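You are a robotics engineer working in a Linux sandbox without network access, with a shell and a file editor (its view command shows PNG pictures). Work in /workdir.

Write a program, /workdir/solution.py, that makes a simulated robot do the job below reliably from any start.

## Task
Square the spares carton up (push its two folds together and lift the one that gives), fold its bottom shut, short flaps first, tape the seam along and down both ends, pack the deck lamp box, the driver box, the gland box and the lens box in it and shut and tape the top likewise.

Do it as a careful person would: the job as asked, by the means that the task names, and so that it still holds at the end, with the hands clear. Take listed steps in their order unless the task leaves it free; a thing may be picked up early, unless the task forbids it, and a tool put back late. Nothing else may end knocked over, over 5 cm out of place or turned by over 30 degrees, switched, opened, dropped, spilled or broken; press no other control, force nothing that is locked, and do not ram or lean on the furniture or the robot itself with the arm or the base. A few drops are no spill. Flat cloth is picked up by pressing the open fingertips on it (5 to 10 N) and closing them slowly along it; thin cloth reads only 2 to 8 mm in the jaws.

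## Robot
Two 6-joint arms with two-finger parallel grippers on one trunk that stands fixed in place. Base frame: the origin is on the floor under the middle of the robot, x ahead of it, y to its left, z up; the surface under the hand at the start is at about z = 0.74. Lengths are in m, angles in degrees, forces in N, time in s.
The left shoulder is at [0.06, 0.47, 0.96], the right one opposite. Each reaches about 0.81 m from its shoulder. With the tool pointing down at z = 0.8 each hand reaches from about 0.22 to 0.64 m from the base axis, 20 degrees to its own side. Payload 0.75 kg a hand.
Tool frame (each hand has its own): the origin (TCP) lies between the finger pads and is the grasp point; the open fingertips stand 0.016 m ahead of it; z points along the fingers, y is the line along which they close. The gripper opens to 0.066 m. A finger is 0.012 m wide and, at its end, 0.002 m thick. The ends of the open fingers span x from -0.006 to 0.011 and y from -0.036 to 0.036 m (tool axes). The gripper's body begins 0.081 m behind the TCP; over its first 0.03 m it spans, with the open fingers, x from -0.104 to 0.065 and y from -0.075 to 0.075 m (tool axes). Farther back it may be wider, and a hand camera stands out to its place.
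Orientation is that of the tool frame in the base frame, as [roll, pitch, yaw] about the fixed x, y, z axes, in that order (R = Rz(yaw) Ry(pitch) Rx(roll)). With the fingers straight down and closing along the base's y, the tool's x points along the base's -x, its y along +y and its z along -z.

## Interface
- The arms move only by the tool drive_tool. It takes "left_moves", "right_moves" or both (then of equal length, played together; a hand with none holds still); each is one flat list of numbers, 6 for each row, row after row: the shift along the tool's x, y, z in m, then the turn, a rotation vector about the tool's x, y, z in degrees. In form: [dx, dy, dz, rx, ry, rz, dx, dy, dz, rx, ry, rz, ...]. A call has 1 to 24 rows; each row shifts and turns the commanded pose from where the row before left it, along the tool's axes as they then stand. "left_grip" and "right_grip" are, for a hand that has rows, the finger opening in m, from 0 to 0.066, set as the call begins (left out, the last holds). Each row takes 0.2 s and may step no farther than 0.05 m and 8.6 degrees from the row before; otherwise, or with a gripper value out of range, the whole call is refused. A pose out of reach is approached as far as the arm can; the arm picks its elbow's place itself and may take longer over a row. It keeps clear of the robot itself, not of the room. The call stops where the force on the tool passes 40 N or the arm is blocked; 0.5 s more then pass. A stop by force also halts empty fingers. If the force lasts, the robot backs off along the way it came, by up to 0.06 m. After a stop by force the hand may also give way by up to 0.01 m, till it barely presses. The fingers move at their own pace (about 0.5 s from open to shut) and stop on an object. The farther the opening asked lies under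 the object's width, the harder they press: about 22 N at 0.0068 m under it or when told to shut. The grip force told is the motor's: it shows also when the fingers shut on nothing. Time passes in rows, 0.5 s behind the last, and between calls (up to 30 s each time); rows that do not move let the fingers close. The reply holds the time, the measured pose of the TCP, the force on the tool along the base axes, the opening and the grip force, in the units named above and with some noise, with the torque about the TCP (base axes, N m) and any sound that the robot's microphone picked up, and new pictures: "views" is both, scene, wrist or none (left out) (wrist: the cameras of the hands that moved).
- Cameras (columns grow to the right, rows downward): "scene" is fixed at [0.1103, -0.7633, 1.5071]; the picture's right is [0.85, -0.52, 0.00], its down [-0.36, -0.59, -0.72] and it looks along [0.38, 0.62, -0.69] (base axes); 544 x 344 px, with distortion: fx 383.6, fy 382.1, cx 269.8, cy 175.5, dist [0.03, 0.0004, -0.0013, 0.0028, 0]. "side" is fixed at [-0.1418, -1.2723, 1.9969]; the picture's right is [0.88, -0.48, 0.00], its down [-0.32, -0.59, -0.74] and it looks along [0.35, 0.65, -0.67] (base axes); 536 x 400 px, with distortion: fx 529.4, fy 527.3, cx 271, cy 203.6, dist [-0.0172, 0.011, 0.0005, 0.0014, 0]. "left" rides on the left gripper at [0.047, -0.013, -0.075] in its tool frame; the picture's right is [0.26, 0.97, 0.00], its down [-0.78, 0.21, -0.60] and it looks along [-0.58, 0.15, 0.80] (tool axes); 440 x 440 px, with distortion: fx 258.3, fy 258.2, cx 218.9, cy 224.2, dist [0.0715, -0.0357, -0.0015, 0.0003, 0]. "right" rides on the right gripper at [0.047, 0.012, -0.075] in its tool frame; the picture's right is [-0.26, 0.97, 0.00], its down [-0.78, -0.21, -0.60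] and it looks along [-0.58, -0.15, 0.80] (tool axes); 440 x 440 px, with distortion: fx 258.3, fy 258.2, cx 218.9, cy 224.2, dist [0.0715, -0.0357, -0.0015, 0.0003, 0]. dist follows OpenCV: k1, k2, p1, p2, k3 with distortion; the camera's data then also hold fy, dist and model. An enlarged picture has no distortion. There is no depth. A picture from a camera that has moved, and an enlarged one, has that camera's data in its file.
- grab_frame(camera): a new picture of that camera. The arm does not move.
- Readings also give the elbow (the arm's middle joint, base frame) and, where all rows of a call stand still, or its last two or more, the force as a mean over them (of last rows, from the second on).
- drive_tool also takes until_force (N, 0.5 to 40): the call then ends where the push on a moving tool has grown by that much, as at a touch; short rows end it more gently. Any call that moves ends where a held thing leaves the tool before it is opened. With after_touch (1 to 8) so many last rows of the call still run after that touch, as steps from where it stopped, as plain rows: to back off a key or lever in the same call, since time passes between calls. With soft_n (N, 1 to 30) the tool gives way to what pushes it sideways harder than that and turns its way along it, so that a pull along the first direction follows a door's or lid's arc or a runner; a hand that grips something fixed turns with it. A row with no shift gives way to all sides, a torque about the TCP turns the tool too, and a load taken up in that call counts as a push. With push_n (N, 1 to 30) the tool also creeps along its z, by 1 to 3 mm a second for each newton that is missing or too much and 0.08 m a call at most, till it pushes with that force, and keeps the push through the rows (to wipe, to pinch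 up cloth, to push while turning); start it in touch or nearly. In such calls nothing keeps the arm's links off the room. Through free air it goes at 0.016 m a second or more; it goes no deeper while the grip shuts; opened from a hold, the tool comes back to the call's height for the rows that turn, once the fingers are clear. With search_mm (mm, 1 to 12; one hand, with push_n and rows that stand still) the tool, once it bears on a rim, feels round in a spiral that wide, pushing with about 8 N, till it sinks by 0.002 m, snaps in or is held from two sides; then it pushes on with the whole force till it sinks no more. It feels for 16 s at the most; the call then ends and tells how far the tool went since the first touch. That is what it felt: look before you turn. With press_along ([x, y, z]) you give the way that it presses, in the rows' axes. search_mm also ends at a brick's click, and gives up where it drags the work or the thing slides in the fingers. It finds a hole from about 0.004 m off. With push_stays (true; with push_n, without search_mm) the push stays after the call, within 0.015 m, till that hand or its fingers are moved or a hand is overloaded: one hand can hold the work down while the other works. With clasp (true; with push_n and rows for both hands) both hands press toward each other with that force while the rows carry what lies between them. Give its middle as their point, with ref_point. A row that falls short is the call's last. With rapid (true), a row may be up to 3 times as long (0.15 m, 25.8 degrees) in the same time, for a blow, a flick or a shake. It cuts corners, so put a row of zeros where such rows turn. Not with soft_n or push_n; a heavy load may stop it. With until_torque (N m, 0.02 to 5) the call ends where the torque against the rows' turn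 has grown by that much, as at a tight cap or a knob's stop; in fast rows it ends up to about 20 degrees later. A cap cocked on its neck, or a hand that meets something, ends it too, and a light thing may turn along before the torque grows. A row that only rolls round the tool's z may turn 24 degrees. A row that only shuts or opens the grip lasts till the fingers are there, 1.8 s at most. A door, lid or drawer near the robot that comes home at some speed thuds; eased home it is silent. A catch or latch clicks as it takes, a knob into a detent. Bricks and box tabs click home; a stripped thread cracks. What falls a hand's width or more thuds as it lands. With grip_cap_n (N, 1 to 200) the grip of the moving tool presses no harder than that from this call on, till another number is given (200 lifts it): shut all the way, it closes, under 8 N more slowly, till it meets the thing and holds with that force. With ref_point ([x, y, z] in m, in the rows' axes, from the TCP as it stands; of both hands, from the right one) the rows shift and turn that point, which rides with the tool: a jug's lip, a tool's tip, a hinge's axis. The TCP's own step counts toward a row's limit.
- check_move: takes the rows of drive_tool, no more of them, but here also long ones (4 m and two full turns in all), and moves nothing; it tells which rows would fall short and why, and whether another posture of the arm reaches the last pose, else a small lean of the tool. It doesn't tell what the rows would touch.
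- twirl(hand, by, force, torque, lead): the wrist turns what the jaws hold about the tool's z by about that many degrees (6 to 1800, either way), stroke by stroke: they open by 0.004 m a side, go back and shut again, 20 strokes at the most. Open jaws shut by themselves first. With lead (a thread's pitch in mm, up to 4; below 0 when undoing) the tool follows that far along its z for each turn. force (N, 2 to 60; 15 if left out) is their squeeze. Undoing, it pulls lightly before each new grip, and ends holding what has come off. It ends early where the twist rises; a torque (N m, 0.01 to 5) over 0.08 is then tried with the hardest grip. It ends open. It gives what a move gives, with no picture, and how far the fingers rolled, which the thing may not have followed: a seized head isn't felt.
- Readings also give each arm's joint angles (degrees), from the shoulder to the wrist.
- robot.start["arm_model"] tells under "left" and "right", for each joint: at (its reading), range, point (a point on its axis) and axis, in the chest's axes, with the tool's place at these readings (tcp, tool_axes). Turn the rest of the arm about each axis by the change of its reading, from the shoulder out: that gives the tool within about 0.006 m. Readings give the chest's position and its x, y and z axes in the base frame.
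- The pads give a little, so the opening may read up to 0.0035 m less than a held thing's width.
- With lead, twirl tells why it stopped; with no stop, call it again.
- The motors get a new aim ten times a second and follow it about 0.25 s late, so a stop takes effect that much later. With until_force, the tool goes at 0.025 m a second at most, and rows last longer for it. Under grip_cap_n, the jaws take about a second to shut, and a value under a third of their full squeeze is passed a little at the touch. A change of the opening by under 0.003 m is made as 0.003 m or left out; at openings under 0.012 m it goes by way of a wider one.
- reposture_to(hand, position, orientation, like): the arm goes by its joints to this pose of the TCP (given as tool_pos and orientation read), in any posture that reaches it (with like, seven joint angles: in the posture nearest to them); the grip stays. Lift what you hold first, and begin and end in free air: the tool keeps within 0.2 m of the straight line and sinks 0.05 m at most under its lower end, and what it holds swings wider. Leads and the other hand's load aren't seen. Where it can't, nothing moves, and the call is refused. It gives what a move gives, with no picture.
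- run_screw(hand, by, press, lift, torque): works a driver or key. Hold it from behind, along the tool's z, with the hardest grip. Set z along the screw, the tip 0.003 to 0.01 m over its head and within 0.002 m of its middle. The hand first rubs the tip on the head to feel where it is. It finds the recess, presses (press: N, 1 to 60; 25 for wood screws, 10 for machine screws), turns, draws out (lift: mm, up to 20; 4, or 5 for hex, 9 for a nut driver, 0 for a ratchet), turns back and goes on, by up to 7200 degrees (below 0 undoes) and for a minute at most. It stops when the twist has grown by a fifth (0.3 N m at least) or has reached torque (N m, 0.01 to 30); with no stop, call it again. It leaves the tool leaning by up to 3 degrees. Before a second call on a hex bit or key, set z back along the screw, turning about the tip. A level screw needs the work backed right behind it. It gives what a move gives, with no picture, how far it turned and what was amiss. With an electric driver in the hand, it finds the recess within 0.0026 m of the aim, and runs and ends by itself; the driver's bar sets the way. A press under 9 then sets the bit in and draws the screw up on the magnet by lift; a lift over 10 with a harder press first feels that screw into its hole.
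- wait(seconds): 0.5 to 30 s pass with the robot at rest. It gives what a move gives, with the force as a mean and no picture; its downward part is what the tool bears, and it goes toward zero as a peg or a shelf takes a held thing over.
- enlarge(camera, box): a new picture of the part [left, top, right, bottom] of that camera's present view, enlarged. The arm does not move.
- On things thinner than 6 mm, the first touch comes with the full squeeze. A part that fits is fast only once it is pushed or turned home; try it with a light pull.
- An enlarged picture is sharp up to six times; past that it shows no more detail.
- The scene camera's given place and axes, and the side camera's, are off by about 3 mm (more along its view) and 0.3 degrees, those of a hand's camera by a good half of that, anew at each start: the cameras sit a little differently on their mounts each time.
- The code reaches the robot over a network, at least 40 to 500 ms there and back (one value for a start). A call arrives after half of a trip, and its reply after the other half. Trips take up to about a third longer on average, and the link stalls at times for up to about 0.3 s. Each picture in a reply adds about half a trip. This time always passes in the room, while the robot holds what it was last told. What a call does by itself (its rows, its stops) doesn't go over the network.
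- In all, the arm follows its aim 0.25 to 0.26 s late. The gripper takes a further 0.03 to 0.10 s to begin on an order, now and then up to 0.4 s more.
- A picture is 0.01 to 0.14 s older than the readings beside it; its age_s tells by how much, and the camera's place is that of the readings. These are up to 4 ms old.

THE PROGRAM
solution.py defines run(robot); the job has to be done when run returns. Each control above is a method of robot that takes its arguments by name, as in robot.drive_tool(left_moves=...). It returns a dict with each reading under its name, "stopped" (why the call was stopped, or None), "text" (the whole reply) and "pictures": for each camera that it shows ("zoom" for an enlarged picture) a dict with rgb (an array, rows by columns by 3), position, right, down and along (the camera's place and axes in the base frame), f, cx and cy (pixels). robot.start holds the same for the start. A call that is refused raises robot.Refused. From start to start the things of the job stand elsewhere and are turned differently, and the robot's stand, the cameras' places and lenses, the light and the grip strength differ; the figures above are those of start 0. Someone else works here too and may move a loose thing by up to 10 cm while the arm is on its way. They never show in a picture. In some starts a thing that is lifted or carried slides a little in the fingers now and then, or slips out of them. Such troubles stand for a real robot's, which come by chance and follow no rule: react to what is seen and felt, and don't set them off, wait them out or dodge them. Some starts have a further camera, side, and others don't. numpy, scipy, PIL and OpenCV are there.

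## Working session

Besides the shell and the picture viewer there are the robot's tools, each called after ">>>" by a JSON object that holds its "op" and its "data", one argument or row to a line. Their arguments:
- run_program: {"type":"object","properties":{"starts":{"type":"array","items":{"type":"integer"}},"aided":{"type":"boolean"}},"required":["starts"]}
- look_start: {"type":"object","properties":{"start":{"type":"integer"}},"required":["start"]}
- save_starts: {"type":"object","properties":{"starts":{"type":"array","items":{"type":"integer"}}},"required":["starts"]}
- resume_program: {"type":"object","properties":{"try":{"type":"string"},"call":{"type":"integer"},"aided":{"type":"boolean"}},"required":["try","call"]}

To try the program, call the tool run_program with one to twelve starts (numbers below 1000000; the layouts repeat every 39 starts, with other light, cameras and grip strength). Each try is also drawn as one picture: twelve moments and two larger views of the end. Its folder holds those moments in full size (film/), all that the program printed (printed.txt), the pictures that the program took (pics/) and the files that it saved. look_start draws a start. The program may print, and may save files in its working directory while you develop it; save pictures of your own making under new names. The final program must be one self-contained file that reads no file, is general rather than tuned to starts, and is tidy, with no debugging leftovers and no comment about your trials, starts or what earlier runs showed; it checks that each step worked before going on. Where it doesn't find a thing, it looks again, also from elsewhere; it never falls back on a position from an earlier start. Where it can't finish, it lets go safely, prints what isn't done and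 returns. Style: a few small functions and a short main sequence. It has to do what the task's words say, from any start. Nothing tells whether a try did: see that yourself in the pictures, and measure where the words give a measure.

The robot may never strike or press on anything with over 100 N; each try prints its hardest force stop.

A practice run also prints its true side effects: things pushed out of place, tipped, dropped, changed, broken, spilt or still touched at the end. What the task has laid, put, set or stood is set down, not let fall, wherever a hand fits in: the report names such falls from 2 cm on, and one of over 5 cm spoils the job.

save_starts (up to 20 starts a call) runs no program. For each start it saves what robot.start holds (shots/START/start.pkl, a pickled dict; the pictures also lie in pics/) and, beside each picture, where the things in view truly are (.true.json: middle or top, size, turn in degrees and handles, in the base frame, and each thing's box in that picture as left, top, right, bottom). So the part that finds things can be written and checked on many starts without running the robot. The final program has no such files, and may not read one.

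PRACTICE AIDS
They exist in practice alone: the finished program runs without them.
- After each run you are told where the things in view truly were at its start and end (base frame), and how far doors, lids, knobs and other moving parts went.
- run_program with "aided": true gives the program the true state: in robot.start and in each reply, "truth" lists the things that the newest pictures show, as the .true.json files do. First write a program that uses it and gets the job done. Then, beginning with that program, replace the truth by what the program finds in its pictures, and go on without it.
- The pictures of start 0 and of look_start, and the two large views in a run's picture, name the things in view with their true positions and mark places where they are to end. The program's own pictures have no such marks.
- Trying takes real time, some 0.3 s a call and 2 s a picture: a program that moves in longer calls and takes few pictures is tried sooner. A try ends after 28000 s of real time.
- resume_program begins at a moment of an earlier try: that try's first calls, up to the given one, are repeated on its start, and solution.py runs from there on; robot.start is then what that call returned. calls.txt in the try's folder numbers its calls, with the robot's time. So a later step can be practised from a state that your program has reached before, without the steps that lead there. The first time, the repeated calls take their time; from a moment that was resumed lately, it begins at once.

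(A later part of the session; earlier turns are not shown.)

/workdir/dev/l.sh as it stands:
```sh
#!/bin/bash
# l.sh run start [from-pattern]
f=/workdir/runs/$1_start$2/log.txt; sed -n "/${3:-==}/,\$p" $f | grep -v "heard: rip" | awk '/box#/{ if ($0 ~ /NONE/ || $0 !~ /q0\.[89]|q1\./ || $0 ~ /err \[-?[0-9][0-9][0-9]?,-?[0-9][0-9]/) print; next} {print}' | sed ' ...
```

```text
truly, parts that move: spares carton back bottom flap turns from 90 (shut) to 0 (open) degrees: 0 at the start, 0 to 90.4 on the way, 90 at the end; spares carton back wall turns from 90 (shut) to 0 (open) degrees: 178 at the start, 45 to 178 on the way, 92.4 at the end; spares carton right bottom flap turns from 90 (shut) to 0 (open) degrees: -0 at the start, -11.2 to 152.9 on the way, 89.7 at the end; spares carton front bottom flap turns from 90 (shut) to 0 (open) degrees: 0 at the start, 0 to 90.3 on the way, 90 at the end; spares carton left bottom flap turns from 90 (shut) to 0 (open) degrees: 0 at the start, -11.1 to 147 on the way, 89.7 at the end; spares carton right wall turns from 90 (shut) to 0 (open) degrees: 2 at the start, 2 to 135 on the way, 87.6 at the end; spares carton left wall turns from 90 (shut) to 0 (open) degrees: 2 at the start, 2 to 135 on the way, 87.6 at the end; spares carton back top flap turns from 90 (shut) to 0 (open) degrees: 0 at the start, -0.5 to 90.3 on the way, 89.9 at the end
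Broke off: a move was cut short (stopped in row 5 (left hand): the held thing left the tool; the commanded pose is now the measured one).

start 1041: the program ran to its end; ended at 930 s after 565 calls; force stops 1, the hardest at 46 N; side effects: none; picture: runs/094_start1041/film.png
truly, at the start (base frame, m): spares carton middle [0.465, -0.226, 0.742], turned -119.0 degrees; deck lamp box middle [0.609, -0.085, 0.761], turned 168.0 degrees; spares carton inside top [0.426, -0.204, 0.818], turned -119.0 degrees; driver box middle [0.578, 0.134, 0.755], turned -122.0 degrees; gland box middle [0.41, 0.1, 0.756], turned 121.0 degrees; lens box middle [0.528, 0.02, 0.753], turned 178.0 degrees; spares carton back wall middle [0.393, -0.357, 0.751], turned to 178.0 degrees (shut 90.0, open 0.0); spares carton back top flap middle [0.471, -0.4, 0.751], turned to 0.0 degrees (shut 90.0, open 0.0); spares carton right wall middle [0.376, -0.388, 0.744], turned to 2.0 degrees (shut 90.0, open 0.0); spares carton back bottom flap middle [0.315, -0.314, 0.751], turned to 0.0 degrees (shut 90.0, open 0.0); spares carton left wall middle [0.482, -0.195, 0.748], turned to 2.0 degrees (shut 90.0, open 0.0); spares carton right top flap middle [0.45, -0.429, 0.744], turned to -0.0 degrees (shut 90.0, open 0.0); spares carton front top flap middle [0.543, -0.269, 0.742], turned to 0.0 degrees (shut 90.0, open 0.0); spares carton right bottom flap middle [0.301, -0.347, 0.744], turned to -0.0 degrees (shut 90.0, open 0.0); spares carton left top flap middle [0.557, -0.236, 0.748], turned to 0.0 degrees (shut 90.0, open 0.0); spares carton front bottom flap middle [0.387, -0.183, 0.742], turned to 0.0 degrees (shut 90.0, open 0.0)
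truly, at the end (base frame, m): spares carton middle [0.45, 0.246, 0.792], turned -105.0 degrees; deck lamp box middle [0.337, 0.292, 0.767], turned -105.0 degrees; spares carton inside top [0.376, 0.265, 0.748], turned -105.0 degrees; driver box middle [0.381, 0.182, 0.762], turned -15.0 degrees; gland box middle [0.413, 0.276, 0.762], turned 72.0 degrees; lens box middle [0.409, 0.286, 0.792], turned 108.0 degrees; spares carton right top flap middle [0.347, 0.154, 0.877], turned to -0.8 degrees (shut 90.0, open 0.0); spares carton back top flap middle [0.3, 0.279, 0.881], turned to -0.1 degrees (shut 90.0, open 0.0); spares carton right wall middle [0.347, 0.154, 0.792], turned to 87.8 degrees (shut 90.0, open 0.0); spares carton front top flap middle [0.451, 0.246, 0.881], turned to -1.5 degrees (shut 90.0, open 0.0); spares carton back wall middle [0.3, 0.279, 0.792], turned to 92.2 degrees (shut 90.0, open 0.0); spares carton right bottom flap middle [0.355, 0.192, 0.745], turned to 89.7 degrees (shut 90.0, open 0.0); spares carton back bottom flap middle [0.337, 0.27, 0.742], turned to 90.0 degrees (shut 90.0, open 0.0); spares carton left top flap middle [0.404, 0.374, 0.877], turned to -4.8 degrees (shut 90.0, open 0.0)
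truly, parts that move: spares carton back wall turns from 90 (shut) to 0 (open) degrees: 178 at the start, 45 to 178 on the way, 92.2 at the end; spares carton back top flap turns from 90 (shut) to 0 (open) degrees: 0 at the start, -0.1 to 2.9 on the way, -0.1 at the end; spares carton right wall turns from 90 (shut) to 0 (open) degrees: 2 at the start, 2 to 135 on the way, 87.8 at the end; spares carton back bottom flap turns from 90 (shut) to 0 (open) degrees: 0 at the start, 0 to 90.4 on the way, 90 at the end; spares carton left wall turns from 90 (shut) to 0 (open) degrees: 2 at the start, 2 to 135 on the way, 87.8 at the end; spares carton right top flap turns from 90 (shut) to 0 (open) degrees: -0 at the start, -10.3 to -0 on the way, -0.8 at the end; spares carton front top flap turns from 90 (shut) to 0 (open) degrees: 0 at the start, -2.8 to 5.2 on the way, -1.5 at the end; spares carton right bottom flap turns from 90 (shut) to 0 (open) degrees: -0 at the start, -9.8 to 151.5 on the way, 89.7 at the end
Broke off: the fingers missed the gland box.
Broke off: the lens box doesn't go down in the carton.
Broke off: a place is out of the right arm's reach.
Broke off: a place is out of the right arm's reach.
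Broke off: a place is out of the right arm's reach.
Broke off: a place is out of the right arm's reach.
Broke off: a place is out of the right arm's reach.
Broke off: a place is out of the right arm's reach.
```

```bash
cd /workdir; for s in 1040 1021 1041; do echo "#### $s"; dev/l.sh 094 $s "== pack_boxes" | cut -c1-170 | head -42 | grep -v "^ >#.*slide" | tail -n +5; done; grep -h -A4 "== <lambda>" runs/094_start10{36,14,52,50,29,28,38}/log.txt | grep -v "==" | tr -d '\n' | sed 's/    deck/\n deck/g'
```

```text
#### 1040
 >#375 t727 pack driver box
  carton#389 3 [335,36] 99.1 [7 6 0 0] q0.91 err [10,0] -0.2 | bbf 90 fbf 90 lbf 90 rbf 90 rw 88
 >#393 t757 pack gland box
  carton#396 3 [335,36] 99.1 [ 7  6  1 -1] q0.90 err [10,-1] -0.2 | bbf 90 fbf 90 lbf 90 rbf 90 rw 88
 >#400 t766 pack gland box
  carton#403 3 [335,36] 99.0 [7 6 1 0] q0.90 err [10,0] -0.2 | bbf 90 fbf 90 lbf 90 rbf 90 rw 88
  carton#415 3 [316,-145] 112.9 [4 7 0 0] q0.20 err [9,-1] -0.0 | bbf 90 fbf 90 lbf 90 rbf 90 rw 88
 >#416 t796 drag_box gland box
#418 L[294,287,793] e[0,0,0] F[5,-5,6] w18 stopped in row 10 (left hand): the force on the tool passed its limit at 44 N  | bbf 90 rbf 90 rw 88 c[0.376,-0.111,0.792] y-67
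  CLEAR a move was cut short (stopped in row 10 (left hand): the force on the tool passed its limit at 44 N )
  carton#435 3 [335,33] 98.9 [7 7 1 0] q0.33 err [10,-1] -0.4 | bbf 90 fbf 90 lbf 90 rbf 90 rw 88
 >#436 t837 pack gland box
  carton#450 3 [337,30] 98.8 [6 7 1 2] q0.90 err [10,-1] -0.1 | bbf 90 fbf 90 lbf 90 rbf 90 rw 88
 >#454 t870 pack lens box
  CLEAR the lens box doesn't go down in the carton
s pack_boxes pack_box <lambda> _ see_carton <run_path>.Failed: the carton wasn't found 
#### 1021
 >#402 t698 pack driver box
  carton#417 3 [369,35] 98.4 [8 5 0 2] q0.92 err [-2,4] 1.0 | bbf 90 fbf 90 lbf 90 rbf 90 rw 88
 >#421 t727 pack gland box
  carton#424 3 [369,34] 98.4 [8 5 0 3] q0.91 err [-3,3] 1.0 | bbf 90 fbf 90 lbf 90 rbf 90 rw 88
 >#428 t735 pack gland box
  carton#431 3 [369,34] 98.4 [8 5 0 3] q0.93 err [-3,3] 0.9 | bbf 90 fbf 90 lbf 90 rbf 90 rw 88
  carton#443 3 [350,-128] 117.6 [5 6 0 0] q0.25 err [0,4] 0.2 | bbf 90 fbf 90 lbf 90 rbf 90 rw 88
 >#444 t763 drag_box gland box
 >#455 t779 park gland box
  carton#476 3 [367,36] 99.2 [ 7  5 -1  4] q0.94 err [-3,4] 0.7 | bbf 90 fbf 90 lbf 90 rbf 90 rw 88
 >#477 t817 pack gland box
  carton#491 3 [367,35] 99.2 [ 7  5 -1  2] q0.93 err [-2,4] 0.7 | bbf 90 fbf 90 lbf 90 rbf 90 rw 88
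 >#495 t847 pack lens box
  CLEAR the lens box doesn't go down in the carton
#508 L[553,272,849] e[0,0,0] F[-2,0,5] w42 stopped in row 6 (left hand): the force on the tool passed its limit at 45 N  | bbf 90 fbf 90 ftf -6 lbf 90 ltf -4 lw 88 rbf 90
#512 L[557,275,851] e[0,0,0] F[-5,0,5] w42 stopped in row 6 (left hand): the force on the tool passed its limit at 46 N  | bbf 90 fbf 90 ftf -10 lbf 90 ltf -3 lw 88 rbf 9
#516 L[557,273,851] e[0,0,0] F[-1,0,4] w42 stopped in row 6 (left hand): the force on the tool passed its limit at 46 N  | bbf 90 fbf 90 ftf -9 lbf 90 lw 88 rbf 90 c[0.59
pack pack <run_path>.Failed: the lens box doesn't go down in the carton  During handling of the above exception, another exception occurred:  Traceback (most recent call 
#### 1041
  carton#407 3 [371,37] 99.5 [7 5 1 4] q0.94 err [0,-6] -1.1 | bbf 90 fbf 90 lbf 90 rbf 90 rw 88
 >#411 t720 pack gland box
  carton#414 3 [371,37] 99.4 [7 5 1 3] q0.93 err [0,-6] -1.2 | bbf 90 fbf 90 lbf 90 rbf 90 rw 88
 >#418 t728 pack gland box
  carton#421 3 [371,36] 99.4 [7 5 1 3] q0.94 err [0,-7] -1.2 | bbf 90 fbf 90 lbf 90 rbf 90 rw 88
  carton#433 3 [356,-132] 117.9 [7 6 0 1] q0.29 err [-2,-8] -1.6 | bbf 90 fbf 90 lbf 90 rbf 90 rw 88
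 >#434 t755 drag_box gland box
 >#445 t771 park gland box
  carton#467 3 [375,33] 98.6 [7 6 1 3] q0.93 err [0,-7] -1.2 | bbf 90 fbf 90 lbf 90 rbf 90 rw 88
 >#468 t809 pack gland box
  carton#482 3 [375,34] 98.6 [7 5 0 2] q0.94 err [0,-6] -1.2 | bbf 90 fbf 90 lbf 90 rbf 90 rw 88
 >#486 t840 pack lens box
  CLEAR the lens box doesn't go down in the carton
#500 L[422,279,848] e[0,0,0] F[1,-1,3] w42 stopped in row 5 (left hand): the force on the tool passed its limit at 46 N  | bbf 90 fbf 90 lbf 90 ltf -16 lw 88 rbf 90 c[0.4
  carton#510 3 [379,258] 74.5 [10  0 -1  3] q0.91 err [4,-5] -1.0 | bbf 90 fbf 90 lbf 90 ltf -5 rbf 90 rw 88
  box#513 lens  NONE [0.409, 0.286, 0.792]
  box#515 lens  NONE [0.409, 0.286, 0.792]
  box#517 lens  NONE [0.409, 0.286, 0.792]
  box#519 lens  NONE [0.409, 0.286, 0.792]
  box#521 lens  NONE [0.409, 0.286, 0.792]
  box#523 lens  NONE [0.409, 0.286, 0.792]
  box#525 lens  NONE [0.409, 0.286, 0.792]
  inside#528 4 [0.117 0.037 0.021 0.066]
== <lambda> after call 528 t 897.0
    deck [19,-44,27] -1 5
    driv [-76,26,22] -1 0
    glan [23,33,22] -4 5
    lens [31,27,52] 32 5
== bring after call 528 t 897.0
   ! leeway right -360
  CLEAR a place is out of the right arm's reach
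  carton#534 3 [379,257] 74.8 [13 -1  0  4] q0.93 err [4,-5] -0.7 | bbf 90 fbf 90 lbf 90 ltf -5 rbf 90 rw 88
   ! leeway right -360
  CLEAR a place is out of the right arm's reach

 deck [22,-45,27] 0 5    driv [-83,30,22] -1 0    glan [26,37,22] -1 5    lens [-27,25,19] -1 7--
 deck [25,-44,27] 1 6    driv [-80,28,22] 1 0    glan [31,35,22] -3 6    lens [-24,26,19] 1 6--
 deck [20,-37,27] 2 5    driv [-86,28,22] 3 0    glan [25,32,22] -1 5    lens [-31,26,20] 1 8--
 deck [21,-43,27] 0 5    driv [-86,23,22] 2 0    glan [28,27,22] -2 6    lens [-30,22,19] 0 7--
 deck [25,-42,27] 0 6    driv [-83,28,22] -1 0    glan [29,34,22] -3 6    lens [-26,27,19] 0 6--
 deck [22,-44,27] 0 5    driv [-84,30,22] 0 0    glan [24,35,22] -3 5    lens [-29,26,19] 0 7--
 deck [24,-43,27] 0 6    driv [-83,27,22] 0 0    glan [28,31,22] -2 6    lens [-28,23,19] 1 7
```

```bash
cd /workdir; cat /tmp/h.py; python3 /tmp/h.py 094_start1041 486 502 "lens" "driver" "gland" "left wall" | cut -c1-230; python3 /tmp/h.py 094_start1021 498 508 "lens" "driver" "gland" "left wall" | cut -c1-230
```

```text
import sys,pickle,numpy as np
exec(open('/workdir/dev/lab.py').read())
H=pickle.load(open('/workdir/runs/'+sys.argv[1]+'/hist.pkl','rb'))
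a,b=int(sys.argv[2]),int(sys.argv[3]); I=lambda v,s=1:str(np.round(np.array(v)*s).astype(int).tolist()).replace(' ','')
last=None
for e in H:
    if a<=e['n']<=b and e['n']!=last:
        last=e['n']; o=[]
        for h in e['used']:
            A=e['arms'][h]; p=corrected(h,e['q'][h],A['errors'],(np.array(e[h]),np.eye(3)))[0]
            o.append('%s%s e%s F%s'%(h[0].upper(),I(p,1e3),I(p-A['goal'][0],1e3),I(e['F'][h][:3])))
        for n in sys.argv[4:]:
            for k,t in e['T'].items():
                if k.startswith(n): o.append('%s%s%s'%(''.join(w[0] for w in k.split()),I(t['centre'],1e3),' %.0f'%t['now'] if 'now' in t else ' y%d t%d'%(t['yaw'],t['tilt'])))
        print(e['n'],'%.0f'%e['t'],*o)
486 840 R[332,-361,998] e[2,-1,-2] F[4,2,1] lb[400,289,753] y111 t0 db[414,-33,762] y10 t0 gb[403,69,762] y99 t5 lw[356,150,792] 88
487 842 L[394,314,873] e[0,0,1] F[2,0,2] lb[400,289,753] y111 t0 db[414,-33,762] y10 t0 gb[403,69,762] y99 t5 lw[356,150,792] 88
489 844 L[402,282,768] e[-3,0,-1] F[-2,1,2] lb[400,289,753] y111 t0 db[414,-33,762] y10 t0 gb[403,69,762] y99 t5 lw[356,150,792] 88
490 844 L[406,282,770] e[-2,0,-1] F[-4,1,2] lb[400,289,753] y111 t0 db[414,-33,762] y10 t0 gb[403,69,762] y99 t5 lw[356,150,792] 88
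491 846 L[408,283,770] e[-1,0,-1] F[-5,1,0] lb[403,291,753] y111 t0 db[414,-33,762] y10 t0 gb[403,69,762] y99 t5 lw[356,150,792] 88
492 848 L[403,282,967] e[-2,-1,-2] F[0,0,-4] lb[400,289,950] y111 t0 db[414,-33,762] y10 t0 gb[403,69,762] y99 t5 lw[356,150,792] 88
493 850 L[407,11,971] e[-1,0,-2] F[-5,8,-3] lb[405,16,953] y-170 t1 db[414,-33,762] y10 t0 gb[403,69,762] y99 t5 lw[356,150,792] 88
494 853 L[407,7,814] e[-1,-3,1] F[3,-3,5] lb[406,13,797] y-170 t1 db[414,-33,762] y10 t0 gb[403,69,762] y99 t5 lw[356,150,792] 88
495 854 L[410,7,794] e[2,-3,10] F[-1,2,10] lb[407,12,780] y-171 t24 db[414,-33,762] y10 t0 gb[403,69,762] y99 t5 lw[356,150,792] 88
496 855 R[331,-362,998] e[1,-2,-2] F[2,1,0] lb[407,12,780] y-171 t24 db[414,-33,762] y10 t0 gb[403,69,762] y99 t5 lw[356,150,792] 88
497 858 L[396,5,971] e[-2,0,0] F[-1,1,-5] lb[392,10,957] y-172 t24 db[414,-33,762] y9 t0 gb[403,69,762] y98 t5 lw[356,150,792] 88
498 861 R[327,-366,1175] e[1,-2,-2] F[-4,-1,-4] lb[392,9,960] y-172 t24 db[414,-33,762] y9 t0 gb[403,69,762] y98 t5 lw[356,150,792] 88
499 864 L[406,280,852] e[1,-3,3] F[0,0,6] lb[401,289,838] y110 t24 db[366,161,763] y-16 t1 gb[400,258,762] y74 t5 lw[392,350,792] 88
500 865 L[422,279,848] e[0,0,0] F[1,-1,3] lb[418,288,834] y111 t23 db[377,157,764] y-16 t1 gb[410,254,763] y74 t5 lw[402,347,792] 88
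501 866 R[329,-367,1174] e[1,-1,-3] F[3,2,5] lb[418,288,834] y111 t23 db[377,158,764] y-16 t1 gb[410,254,763] y74 t5 lw[402,347,792] 88
502 869 L[415,295,1019] e[0,4,-5] F[-1,0,-5] lb[412,305,1005] y111 t23 db[380,174,762] y-15 t0 gb[413,271,762] y75 t5 lw[404,364,792] 88
498 852 L[533,277,769] e[-1,-1,0] F[0,0,1] lb[539,278,753] y-90 t0 db[412,-38,762] y-171 t0 gb[403,65,762] y-84 t6 lw[353,142,792] 88
499 853 L[533,278,769] e[-1,-1,-1] F[-3,0,2] lb[540,278,753] y-90 t0 db[412,-38,762] y-171 t0 gb[403,65,762] y-84 t6 lw[353,142,792] 88
500 855 L[532,278,968] e[-1,-1,-2] F[0,-1,-4] lb[538,278,952] y-90 t0 db[412,-38,762] y-171 t0 gb[403,65,762] y-84 t6 lw[353,142,792] 88
501 858 L[404,12,973] e[3,0,0] F[-4,8,-3] lb[404,11,953] y8 t3 db[412,-38,762] y-171 t0 gb[403,65,762] y-84 t6 lw[353,142,792] 88
502 860 L[401,10,814] e[0,-2,2] F[1,-1,1] lb[407,9,794] y9 t34 db[416,-38,762] y-171 t0 gb[406,65,762] y-84 t6 lw[356,142,792] 88
503 862 L[404,8,801] e[3,-4,17] F[-4,2,17] lb[410,6,781] y9 t33 db[417,-40,762] y-171 t0 gb[408,63,762] y-84 t6 lw[358,140,792] 88
504 863 R[328,-360,998] e[-2,0,-2] F[2,1,0] lb[410,6,781] y9 t32 db[417,-40,762] y-171 t0 gb[408,63,762] y-84 t6 lw[358,140,792] 88
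505 866 L[390,5,975] e[-1,-1,-3] F[0,1,-4] lb[395,4,955] y9 t32 db[415,-41,762] y-172 t0 gb[407,62,762] y-84 t6 lw[358,139,792] 88
506 868 R[323,-362,1178] e[0,0,0] F[-4,-2,-6] lb[395,4,957] y9 t32 db[415,-41,762] y-172 t0 gb[407,62,762] y-84 t6 lw[358,139,792] 88
507 872 L[536,276,853] e[2,-3,4] F[-8,0,3] lb[542,271,833] y-91 t31 db[539,130,762] y177 t0 gb[551,233,762] y-96 t6 lw[517,320,793] 88
508 874 L[553,272,849] e[0,0,0] F[-2,0,5] lb[561,266,830] y-93 t34 db[542,130,762] y176 t0 gb[556,233,762] y-97 t6 lw[523,320,792] 88
```

```bash
cd /workdir; for s in 1046 1048; do echo "#### $s"; dev/l.sh 094 $s "== tape" | cut -c1-260 | head -24; done; echo; grep -h -E "carton#|goal|slide_by" runs/094_start1036/log.txt | grep -B1 -A5 goal | cut -c1-150
```

```text
#### 1046
== tape after call 275 t 496.1
  gun#277  [585,-503] 33 q0.90 err [-2,11] 1
 >#277 t500 take_gun
  gun#279 hover [589,-509] 33 q0.78 err [2,5] 1
 >#284 t517 lay_tape
  held#290 [-38,-18,-8] el98 q0.64 true [-36,-16,-11] el96 [-3,-2,-6] w22.0
  off#295 8 seam -3/0.37 tape 5/0.80 true [-167,8,40] -2
  off#297 0 seam -3/0.38 tape -3/0.80 true [-168,0,43] 0
  off#306 -2 seam -2/0.41 tape -3/0.77 true [-99,-1,23] 0
  ends heard: snap
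  nudges -127/-46, -124/-46, -121/-46, -118/-46r, -102/7, -102/-5, 100/-13 w23.6, 94/-13r w24.1, 88/-13 w24.1, 82/-13 w24.5, 76/-13 w24.5, 70/-13 w24.7 | across 8 1 -2 -0 0 1 -2 -1 2 -0 2 -0 -5 -9 -10 -8 -6 -5 -3 14
  gun#337  [583,-508] 32 q0.90 err [-2,11] 1
  carton#341 1 [391,-139] 132.3 [86 85 90 90] q0.87 err [5,3] 0.6 | bbf 90 fbf 90 lbf 90 rbf 93 rw 88
  taped#344 True [1. 1. 1.]
== turn_over after call 344 t 630.8
 >#344 t631 tumble
   ! swing off [  -0.   -1.    2.  179.  214. -180.]
   ! leeway right -4.143475757899324
   ! #347 right hand out of reach, approached as far as the arm can: row 4 (row 4: joint 6 at its end (1 is at the shoulder); short by 0.03 m and 3.0 degrees)
  CLEAR a move was cut short (out of reach)
   ! leeway right -4.320741366003034
   ! leeway right -3.4786837967211
  carton#356 1 [393,-143] 132.6 [85 84 90 90] q0.84 err [7,-2] 0.8 | bbf 90 fbf 90 lbf 90 rbf 93 rw 88
 >#356 t656 tumble
#### 1048
== tape after call 239 t 466.7
  gun#241  [469,-580] -10 q0.91 err [-1,-5] 1
 >#241 t471 take_gun
  gun#243 hover [473,-578] -11 q0.73 err [3,-3] 0
   ! leeway right 1.2620536796099202
   ! leeway right 1.0275541668457606
   ! leeway right 1.0275541668457606
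   ! leeway right 1.0275541668457606
   ! leeway right 1.6165465617154098
 >#248 t488 lay_tape
  held#254 [-44,-18,-4] el93 q0.57 true [-43,-16,-8] el93 [-2,3,-2] w21.9
  off#261 4 seam -2/0.32 tape 1/0.80 true [-171,3,37] 0
  off#271 12 seam -2/0.34 tape 9/0.77 true [-102,12,19] -3
  off#273 0 seam -2/0.33 tape -3/0.76 true [-99,-1,18] 1
  ends heard: snap
  nudges -127/-46, -124/-46, -121/-46, -118/-46, -115/-46r, -99/7r, -99/-1, 100/-13r w24.0, 94/-13 w24.6, 88/-13 w25.4 | across 3 4 5 7 12 -1 1 0 1 2 1 -3 -6 -7 5
  CLEAR the right arm can't get to a place
   ! leeway left -360
  nudges  | across
   ! leeway left -360
  nudges  | across
   ! leeway left -360
  nudges  | across
lay_tape <lambda> _ return_gun reposture swing swing swing swing swing swing swing swing swing swing <run_path>.Failed: the right arm can't get to a place  During handling of the above exception, another exception occurred:  Trace

  carton#142 1 [373,-125] 123.9 [88 88 -2 -1] q0.83 err [6,-2] -0.4 | lbf 89 rbf 93 rw 89
  goal [420,-103] 114.9 back [375,-123] 122.9
 >#142 t275 slide_by_corners
  carton#149 1 [419,-107] 116.3 [88 88 -3  0] q0.81 err [5,-2] -0.2 | lbf 89 rbf 93 rw 87
 >#149 t290 slide_by_corners
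  carton#156 1 [380,-125] 124.2 [88 88 -2 -1] q0.86 err [6,-3] -0.5 | lbf 89 rbf 93 rw 87
  carton#176 1 [384,-122] 124.9 [88 88  0 53] q0.86 err [5,-2] -0.3 | fbf 53 ftf 2 lbf 90 rbf 93 rw 87
--
  carton#542 3 [375,-125] 125.8 [88 88 53 55] q0.86 err [5,0] -0.5 | bbf 90 btf 53 fbf 90 ftf 52 lbf 90 ltf 91 rbf 90 rtf 89 rw 88
  goal [435,-93] 130.9
 >#542 t1045 slide_by_corners
  carton#549 3 [435,-93] 132.2 [88 88 55 56] q0.96 err [4,0] -0.3 | bbf 90 btf 53 fbf 90 ftf 52 lbf 90 ltf 91 rbf 90 rtf 89 rw 88
 >#549 t1061 slide_by_corners
  carton#556 3 [379,-122] 124.6 [88 88 53 55] q0.96 err [5,0] -0.6 | bbf 90 btf 53 fbf 90 ftf 52 lbf 90 ltf 91 rbf 90 rtf 89 rw 88
  carton#625 3 [379,-123] 124.8 [88 88 90 90] q0.86 err [5,-1] -0.4 | bbf 90 btf 90 fbf 90 ftf 90 lbf 90 ltf 91 rbf 90 rtf 90 rw 88
```

```bash
cd /workdir; ls; wc -l dev/*.py | tail -40; cat dev/mk.sh dev/mkf.sh dev/l.sh
```

```text
__pycache__
dev
pics
runs
shots
solution.py
start0
   245 dev/find_078.py
   289 dev/find_082.py
   287 dev/find_093.py
    25 dev/fit.py
    12 dev/grid.py
     1 dev/head.py
   189 dev/job.py
   121 dev/job_074.py
   140 dev/job_076.py
   148 dev/job_078.py
   163 dev/job_082.py
   167 dev/job_087.py
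   179 dev/job_090.py
   182 dev/job_093.py
    67 dev/kin.py
    36 dev/lab.py
    30 dev/lay.py
     6 dev/looks.py
    30 dev/main.py
   442 dev/old_steps.py
   169 dev/sight.py
   165 dev/sight_082.py
   531 dev/steps.py
   343 dev/steps_070.py
   397 dev/steps_072.py
   403 dev/steps_074.py
   433 dev/steps_076.py
   449 dev/steps_078.py
   497 dev/steps_082.py
   500 dev/steps_087.py
   505 dev/steps_090.py
   514 dev/steps_093.py
   140 dev/survey.py
   141 dev/survey_082.py
    63 dev/things.py
    61 dev/things_078.py
    61 dev/things_082.py
    63 dev/things_093.py
    22 dev/vis.py
 13641 total
#!/bin/bash
cd /workdir; (cat dev/core.py dev/sight.py dev/survey.py dev/things.py dev/find.py dev/steps.py dev/job.py dev/dbg.py dev/aid.py; cat) > solution.py; python3 -m py_compile solution.py
#!/bin/bash
cd /workdir; cat dev/head.py dev/core.py dev/sight.py dev/survey.py dev/things.py dev/find.py dev/steps.py dev/job.py dev/main.py | grep -v "# DEV" > solution.py; python3 -m py_compile solution.py; wc -l solution.py
#!/bin/bash
# l.sh run start [from-pattern]
f=/workdir/runs/$1_start$2/log.txt; sed -n "/${3:-==}/,\$p" $f | grep -v "heard: rip" | awk '/box#/{ if ($0 ~ /NONE/ || $0 !~ /q0\.[89]|q1\./ || $0 ~ /err \[-?[0-9][0-9][0-9]?,-?[0-9][0-9]/) print; next} {print}' | sed 's/File "solution.py", line [0-9]*, in //g; s/(the readings are.*one//; s/the commanded pose is now the measured one//' | cut -c1-230
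```

```bash
cd /workdir; cat dev/head.py dev/core.py
```

```text
"""Square up a flat carton, shut and tape its bottom, pack four boxes in it, shut and tape its top."""
import copy
import itertools
from contextlib import suppress
from functools import partial

import cv2
import numpy as np
from scipy import ndimage
from scipy.optimize import least_squares
from scipy.spatial.transform import Rotation

HANDS = ("left", "right")
TABLE = 0.74
OPEN = 0.066
TIP = 0.016


class Failed(Exception):
    """A step could not be done."""


# ---------------------------------------------------------------- geometry

def vec(*values):
    return np.array(values, float)


X, Y, Z = np.eye(3)


def sin(angle):
    return np.sin(np.radians(angle))


def cos(angle):
    return np.cos(np.radians(angle))


def wrap(angle, period=360):
    return (angle + period / 2) % period - period / 2


def norm(v):
    return float(np.linalg.norm(v))


def unit(v):
    return v / norm(v)


def heading(angle):
    return vec(cos(angle), sin(angle), 0)


def azimuth(v):
    return float(np.degrees(np.arctan2(v[1], v[0])))


def spin(rotvec):
    """Rotation matrix of a rotation vector in degrees."""
    return cv2.Rodrigues(np.radians(np.asarray(rotvec, float)))[0]


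def turn_of(matrix):
    return np.degrees(Rotation.from_matrix(matrix).as_rotvec())


def aim(az, el, roll=0):
    """Tool axes for fingers that point along azimuth az, el below the horizon."""
    return spin(Z * az) @ spin(Y * (90 + el)) @ spin(Z * roll)


def tips(point, axes):
    """Tool pose that has the middle of the fingertips at the point."""
    return point - TIP * axes[:, 2], axes


def moved(pose, shift):
    return pose[0] + shift, pose[1]


def up(pose, height):
    return moved(pose, Z * height)


def steps_between(a, b, step, turn):
    return int(max(norm(b[0] - a[0]) / step, norm(turn_of(a[1].T @ b[1])) / turn)) + 1


def blend(a, b, count):
    turn = turn_of(a[1].T @ b[1])
    return [(a[0] + (b[0] - a[0]) * i / count, a[1] @ spin(turn * i / count))
            for i in range(1, count + 1)]


# -------------------------------------------------------------- kinematics

SHOULDER = {"left": vec(0.06, 0.47, 0.96), "right": vec(0.06, -0.47, 0.96)}
MIRROR = {"left": -1, "right": 1}
UPPER_ARM, FOREARM, HAND = vec(0.05955, 0, 0.3), 0.3, 0.1997
JOINT_LOW = vec(-175, -104, 2, -175, -105, -175)
JOINT_HIGH = vec(175, 70, 178, 175, 126, 175)
REACH, BODY_EDGE = 0.598, vec(0.18, 0.83)
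HAND_CORNERS = np.array(list(itertools.product((-0.025, 0.045), (-0.062, 0.062), (-0.075, -0.05, -0.025))))
SAG = vec(0, 0.205, 0.12, 0.9, 0.4, 0.9)
PLAY = vec(0.17, 0.24, 0.14, 0.18, 0.27, 0.18)
PLAY_PER_LOAD = vec(0, 0.125, 0.07, 0, 0, 0)


def chain(hand, q):
    """Elbow, wrist and tool positions and the axes of forearm, wrist and tool."""
    side = MIRROR[hand]
    upper = spin(Z * side * q[0]) @ spin(Y * q[1])
    fore = upper @ spin(Y * q[2])
    rolled = fore @ spin(Z * side * q[3])
    tool = rolled @ spin(Y * q[4]) @ spin(Z * side * q[5])
    elbow = SHOULDER[hand] + upper @ UPPER_ARM
    wrist = elbow + fore[:, 2] * FOREARM
    return elbow, wrist, wrist + tool[:, 2] * HAND, fore, rolled, tool


def forward(hand, q):
    parts = chain(hand, q)
    return parts[2], parts[5]


def stretch(hand, pose):
    return norm(pose[0] - pose[1][:, 2] * HAND - SHOULDER[hand])


def postures(hand, pose):
    """The two sets of joint angles that reach a pose, or none."""
    side, upper, span = MIRROR[hand], norm(UPPER_ARM), stretch(hand, pose)
    if not 0.15 < span < REACH:
        return []
    d = pose[0] - pose[1][:, 2] * HAND - SHOULDER[hand]
    crank = np.arctan2(UPPER_ARM[0], UPPER_ARM[2])
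    lift = np.arccos((upper ** 2 + span ** 2 - FOREARM ** 2) / (2 * upper * span))
    bend = np.arccos((span ** 2 - upper ** 2 - FOREARM ** 2) / (2 * upper * FOREARM))
    q1, q2, q3 = np.degrees([np.arctan2(d[1], d[0]),
                             np.arctan2(np.hypot(d[0], d[1]), d[2]) - lift - crank, bend + crank])
    m = (spin(Z * q1) @ spin(Y * (q2 + q3))).T @ pose[1]
    q4, q5, q6 = np.degrees([np.arctan2(m[1, 2], m[0, 2]), np.arccos(np.clip(m[2, 2], -1, 1)),
                             np.arctan2(m[2, 1], -m[2, 0])])
    return [vec(side * q1, q2, q3, side * q4, q5, side * q6),
            vec(side * q1, q2, q3, side * wrap(q4 + 180), -q5, side * wrap(q6 + 180))]


def nearest_posture(hand, pose, last):
    options = [last + wrap(q - last) for q in postures(hand, pose)]
    return min(options, key=lambda q: np.abs(q - last).sum()) if options else None


def leeway(hand, poses, q):
    """Degrees that the joints keep from their ends, and from a flip, along the poses."""
    least = min((q - JOINT_LOW).min(), (JOINT_HIGH - q).min())
    for a, b in zip(poses, poses[1:]):
        for pose in blend(a, b, steps_between(a, b, 0.02, 4)):
            last, q = q, nearest_posture(hand, pose, q)
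            if q is None:
                return -360
            least = min(least, (q - JOINT_LOW).min(), (JOINT_HIGH - q).min(), 30 - np.abs(q - last).max())
    return least


def best_posture(hand, poses):
    """Leeway and joint angles at the first pose from which the others follow best."""
    options = [(leeway(hand, poses, q), q) for q in postures(hand, poses[0])]
    return max(options, default=(-360, None), key=lambda o: min(o[0], 15) - 0.01 * np.abs(o[1][[3, 5]]).sum())


def within_reach(hand, poses):
    """Whether the arm can follow the poses, with its hand clear of the robot's own front edge."""
    corners = np.concatenate([point + HAND_CORNERS @ axes.T for point, axes in poses])
    return (max(stretch(hand, pose) for pose in poses) < REACH - 0.008 and best_posture(hand, poses)[0] > 4
            and np.hypot(*np.maximum(corners[:, ::2] - BODY_EDGE, 0).T).min() > 0.02)


def gravity(hand, q, load):
    """Torque of the arm's weight and its load (kg, place in the tool) about each joint."""
    elbow, wrist, point, fore, rolled, tool = chain(hand, q)
    side, root = MIRROR[hand], SHOULDER[hand]
    masses = [((root + elbow) / 2, 0.8, 2), ((elbow + wrist) / 2, 0.6, 3),
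              (wrist + 0.075 * tool[:, 2], 0.9, 6), (point + tool @ load[1], load[0], 6)]
    axes = [(root, Z), (root, fore[:, 1]), (elbow, fore[:, 1]), (wrist, side * fore[:, 2]),
            (wrist, rolled[:, 1]), (wrist, side * tool[:, 2])]
    return vec(*[sum(9.81 * mass * (axis[1] * (at - on)[0] - axis[0] * (at - on)[1])
                     for at, mass, joints in masses if j < joints) for j, (on, axis) in enumerate(axes)])


# ------------------------------------------------------------------ motion

NO_LOAD = (0.0, vec(0, 0, 0))
HOME = {"left": (vec(0.33, 0.28, 1.0), aim(-40, 80)), "right": (vec(0.33, -0.36, 1.0), aim(20, 80))}


class Arm:
    """Where an arm is meant to be, and the command that gets it there despite sag and friction."""

    def __init__(self, hand, reading):
        self.hand, self.errors, self.casts = hand, np.zeros(12), []
        self.load, self.taken_from = NO_LOAD, None
        self.reset(reading)

    def reset(self, reading):
        """Start anew from the readings; the command is only a guess until the next move by the joints."""
        self.q, self.way, self.sure = joints_in(reading, self.hand) + self.errors[:6], np.zeros(6), False
        self.sent = self.command(self.truly(reading), self.q)

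    def truly(self, reading):
        return corrected(self.hand, joints_in(reading, self.hand), self.errors, pose_in(reading, self.hand))

    def command(self, pose, q=None):
        q = nearest_posture(self.hand, pose, self.q) if q is None else q
        if q is None:
            raise Failed(f"a place is out of the {self.hand} arm's reach")
        self.way = np.clip(self.way + (q - self.q) / 0.06, -1, 1)
        self.goal, self.q = pose, q
        torque = gravity(self.hand, q, self.load)
        lead = self.way * (PLAY + PLAY_PER_LOAD * np.abs(torque)) - SAG * torque
        return moved(forward(self.hand, q + lead - self.errors[:6]), -self.errors[6:9])

    def row_to(self, pose):
        point, axes = self.sent
        self.sent = pose
        return [float(v) for v in (*(axes.T @ (pose[0] - point)), *turn_of(axes.T @ pose[1]))]


def pose_in(reading, hand):
    return (vec(*reading[hand + "_tool_pos"]),
            Rotation.from_euler("xyz", reading[hand + "_orientation"], degrees=True).as_matrix())


def joints_in(reading, hand):
    return np.delete(reading[hand + "_joint angles"], 2)


def corrected(hand, q, errors, pose):
    """Where something on the hand truly is, given the errors of the joints' zeros and of the arm's place."""
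    read, true = forward(hand, q), forward(hand, q + errors[:6])
    turn = true[1] @ read[1].T
    return true[0] + errors[6:9] + turn @ (pose[0] - read[0]), turn @ pose[1]


class Rig:
    """Both arms, moved through poses in the base frame."""

    def __init__(self, robot):
        self.robot, self.reading, self.heard = robot, robot.start, ""
        self.arms = {hand: Arm(hand, robot.start) for hand in HANDS}

    def call(self, name, **arguments):
        self.reading = getattr(self.robot, name)(**arguments)
        self.heard += "".join(line for line in self.reading["text"].splitlines() if "heard" in line)
        return self.reading

    def goal(self, hand):
        return self.arms[hand].goal

    def at(self, hand):
        return self.arms[hand].truly(self.reading)

    def force(self, hand):
        return vec(*self.reading[hand + "_ft_force"])

    def width(self, hand):
        return self.reading[hand + "_width"]

    def holds(self, hand):
        return self.arms[hand].taken_from is not None and self.width(hand) > 0.015

    def release(self, hand, width=OPEN):
        self.arms[hand].load, self.arms[hand].taken_from = NO_LOAD, None
        with suppress(Failed):
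            self.grip(**{hand: width})

    def check(self, *hands):
        """Fail if the last call didn't run to its end; the hands then start anew from where they are."""
        if self.reading["stopped"] or "out of reach" in self.reading["text"]:
            for hand in HANDS if self.reading["stopped"] else hands:
                self.arms[hand].reset(self.reading)
            raise Failed(f"a move was cut short ({self.reading['stopped'] or 'out of reach'})")

    def rows_to(self, commands):
        count = max(steps_between(self.arms[hand].sent, pose, 0.049, 8.5) for hand, pose in commands.items())
        legs = {hand: blend(self.arms[hand].sent, pose, count) for hand, pose in commands.items()}
        return [{hand: self.arms[hand].row_to(leg[i]) for hand, leg in legs.items()} for i in range(count)]

    def play(self, rows, **extra):
        for i in range(0, len(rows), 24):
            self.call("drive_tool", **{hand + "_moves": [v for row in rows[i:i + 24] for v in row[hand]]
                                       for hand in rows[0]}, **extra)
            self.check(*rows[0])

    def move(self, step=0.04, turn=7.5, rest=0, grips=None, squeeze=None, **paths):
        """Take the named hands through their poses together."""
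        paths, rows = {hand: path if isinstance(path, list) else [path] for hand, path in paths.items()}, []
        for hand, path in paths.items():
            if leeway(hand, [self.goal(hand)] + path, self.arms[hand].q) == -360:
                raise Failed(f"a place is out of the {hand} arm's reach")
        for i in range(max(map(len, paths.values()))):
            ends = {hand: path[min(i, len(path) - 1)] for hand, path in paths.items()}
            count = max(steps_between(self.goal(hand), end, step, turn) for hand, end in ends.items())
            for poses in zip(*[blend(self.goal(hand), end, count) for hand, end in ends.items()]):
                rows += self.rows_to({hand: self.arms[hand].command(pose) for hand, pose in zip(ends, poses)})
        self.play(rows + [{hand: [0.0] * 6 for hand in paths}] * rest, **({"grip_cap_n": squeeze} if squeeze else {}),
                  **{hand + "_grip": width for hand, width in (grips or {}).items()})

    def shift(self, step=0.04, **shifts):
        self.move(step=step, **{hand: moved(self.goal(hand), by) for hand, by in shifts.items()})

    def grip(self, squeeze=200, **widths):
        self.move(rest=2 if squeeze == 200 else 6, grips=widths, squeeze=squeeze, **{hand: self.goal(hand) for hand in widths})

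    def settle(self, tolerance=0.002, **poses):
        """Take out what the readings still show between the hands and these poses."""
        for _ in range(2):
            errors = {hand: pose[0] - self.at(hand)[0] for hand, pose in poses.items()}
            errors = {hand: np.clip(e, (-0.015, -0.015, -0.003), 0.015) for hand, e in errors.items() if norm(e) > tolerance}
            if errors:
                self.shift(**errors)

    def strain(self, hand):
        """How hard the hand bears down, by its force or by how far it is held up; 1 is a firm touch."""
        return vec(self.force(hand)[2] / 8, (self.at(hand)[0][2] - self.goal(hand)[0][2]) / 0.005)

    def bear(self, **paths):
        """Take the hands through their poses, as much higher or lower as makes them bear on what is there."""
        self.move(step=0.012, **{hand: up(path[0], 0.009) for hand, path in paths.items()})
        lifts, free = dict.fromkeys(paths, 0.0065), {hand: self.strain(hand) for hand in paths}
        for poses in zip(*paths.values()):
            while True:
                self.move(step=0.02, turn=4, **{hand: up(pose, lifts[hand]) for hand, pose in zip(paths, poses)})
                strains = {hand: (self.strain(hand) - free[hand]).max() for hand in paths}
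                light = [hand for hand in paths if strains[hand] < 1 and lifts[hand] > -0.016]
                lifts = {hand: lift + (-0.0025 if hand in light else 0.0025 * (strains[hand] > 2.2)) for hand, lift in lifts.items()}
                if not light:
                    break

    def push_along(self, **paths):
        """Take the hands through their poses against a resistance, leading them by as much as they lag."""
        leads = {hand: np.zeros(3) for hand in paths}
        for poses in zip(*paths.values()):
            for _ in range(3):
                self.move(step=0.012, turn=4, **{hand: moved(pose, leads[hand]) for hand, pose in zip(paths, poses)})
                lags = {hand: pose[0] - self.at(hand)[0] for hand, pose in zip(paths, poses)}
                for hand, lag in lags.items():
                    lead = leads[hand] + lag / max(1, norm(lag) / 0.008)
                    if norm(lead) < (0.035 if norm(self.force(hand)) < 19 else norm(leads[hand])):
                        leads[hand] = lead
                if max(map(norm, lags.values())) < 0.005:
                    break

    def swing(self, hand, q):
        """Go by the joints to these angles; in halves where the way is too curved."""
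        ahead = copy.copy(self.arms[hand])
        ahead.sent = ahead.command(forward(hand, q), q)
        angles = Rotation.from_matrix(ahead.sent[1]).as_euler("xyz", degrees=True)
        try:
            self.call("reposture_to", hand=hand, position=ahead.sent[0].tolist(),
                      orientation=angles.tolist(), like=np.insert(q, 2, 0).tolist())
        except self.robot.Refused:
            if np.abs(q - self.arms[hand].q).max() < 20:
                raise Failed(f"the {hand} arm can't get to a place") from None
            self.swing(hand, (q + self.arms[hand].q) / 2)
            return self.swing(hand, q)
        ahead.sure, self.arms[hand] = True, ahead
        self.check(hand)

    def reposture(self, hand, *poses):
        """Go by the joints to the first pose, in the posture that suits the others."""
        q = best_posture(hand, poses)[1]
        if q is None:
            raise Failed(f"a place is out of the {hand} arm's reach")
        self.swing(hand, q)

    def travel(self, **paths):
        """Take the hands through free air to their first poses, ready to follow the others."""
        straight = {hand: path[0] for hand, path in paths.items() if self.arms[hand].sure
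                    and leeway(hand, [self.goal(hand), *path], self.arms[hand].q) > min(8, best_posture(hand, path)[0] - 1)}
        for hand in paths:
            if hand not in straight:
                self.reposture(hand, *paths[hand])
        if straight:
            self.move(**straight)

    def go_home(self, *hands):
        for hand in hands:
            self.travel(**{hand: [HOME[hand]]})

    def look(self, hand):
        """A new picture by the open hand, with its camera where it truly is."""
        picture, arm = self.robot.grab_frame(camera=hand)["pictures"][hand], self.arms[hand]
        view = View(picture, hand, joints_in(self.reading, hand), arm.casts)
        view.correct(arm.errors)
        return view
```

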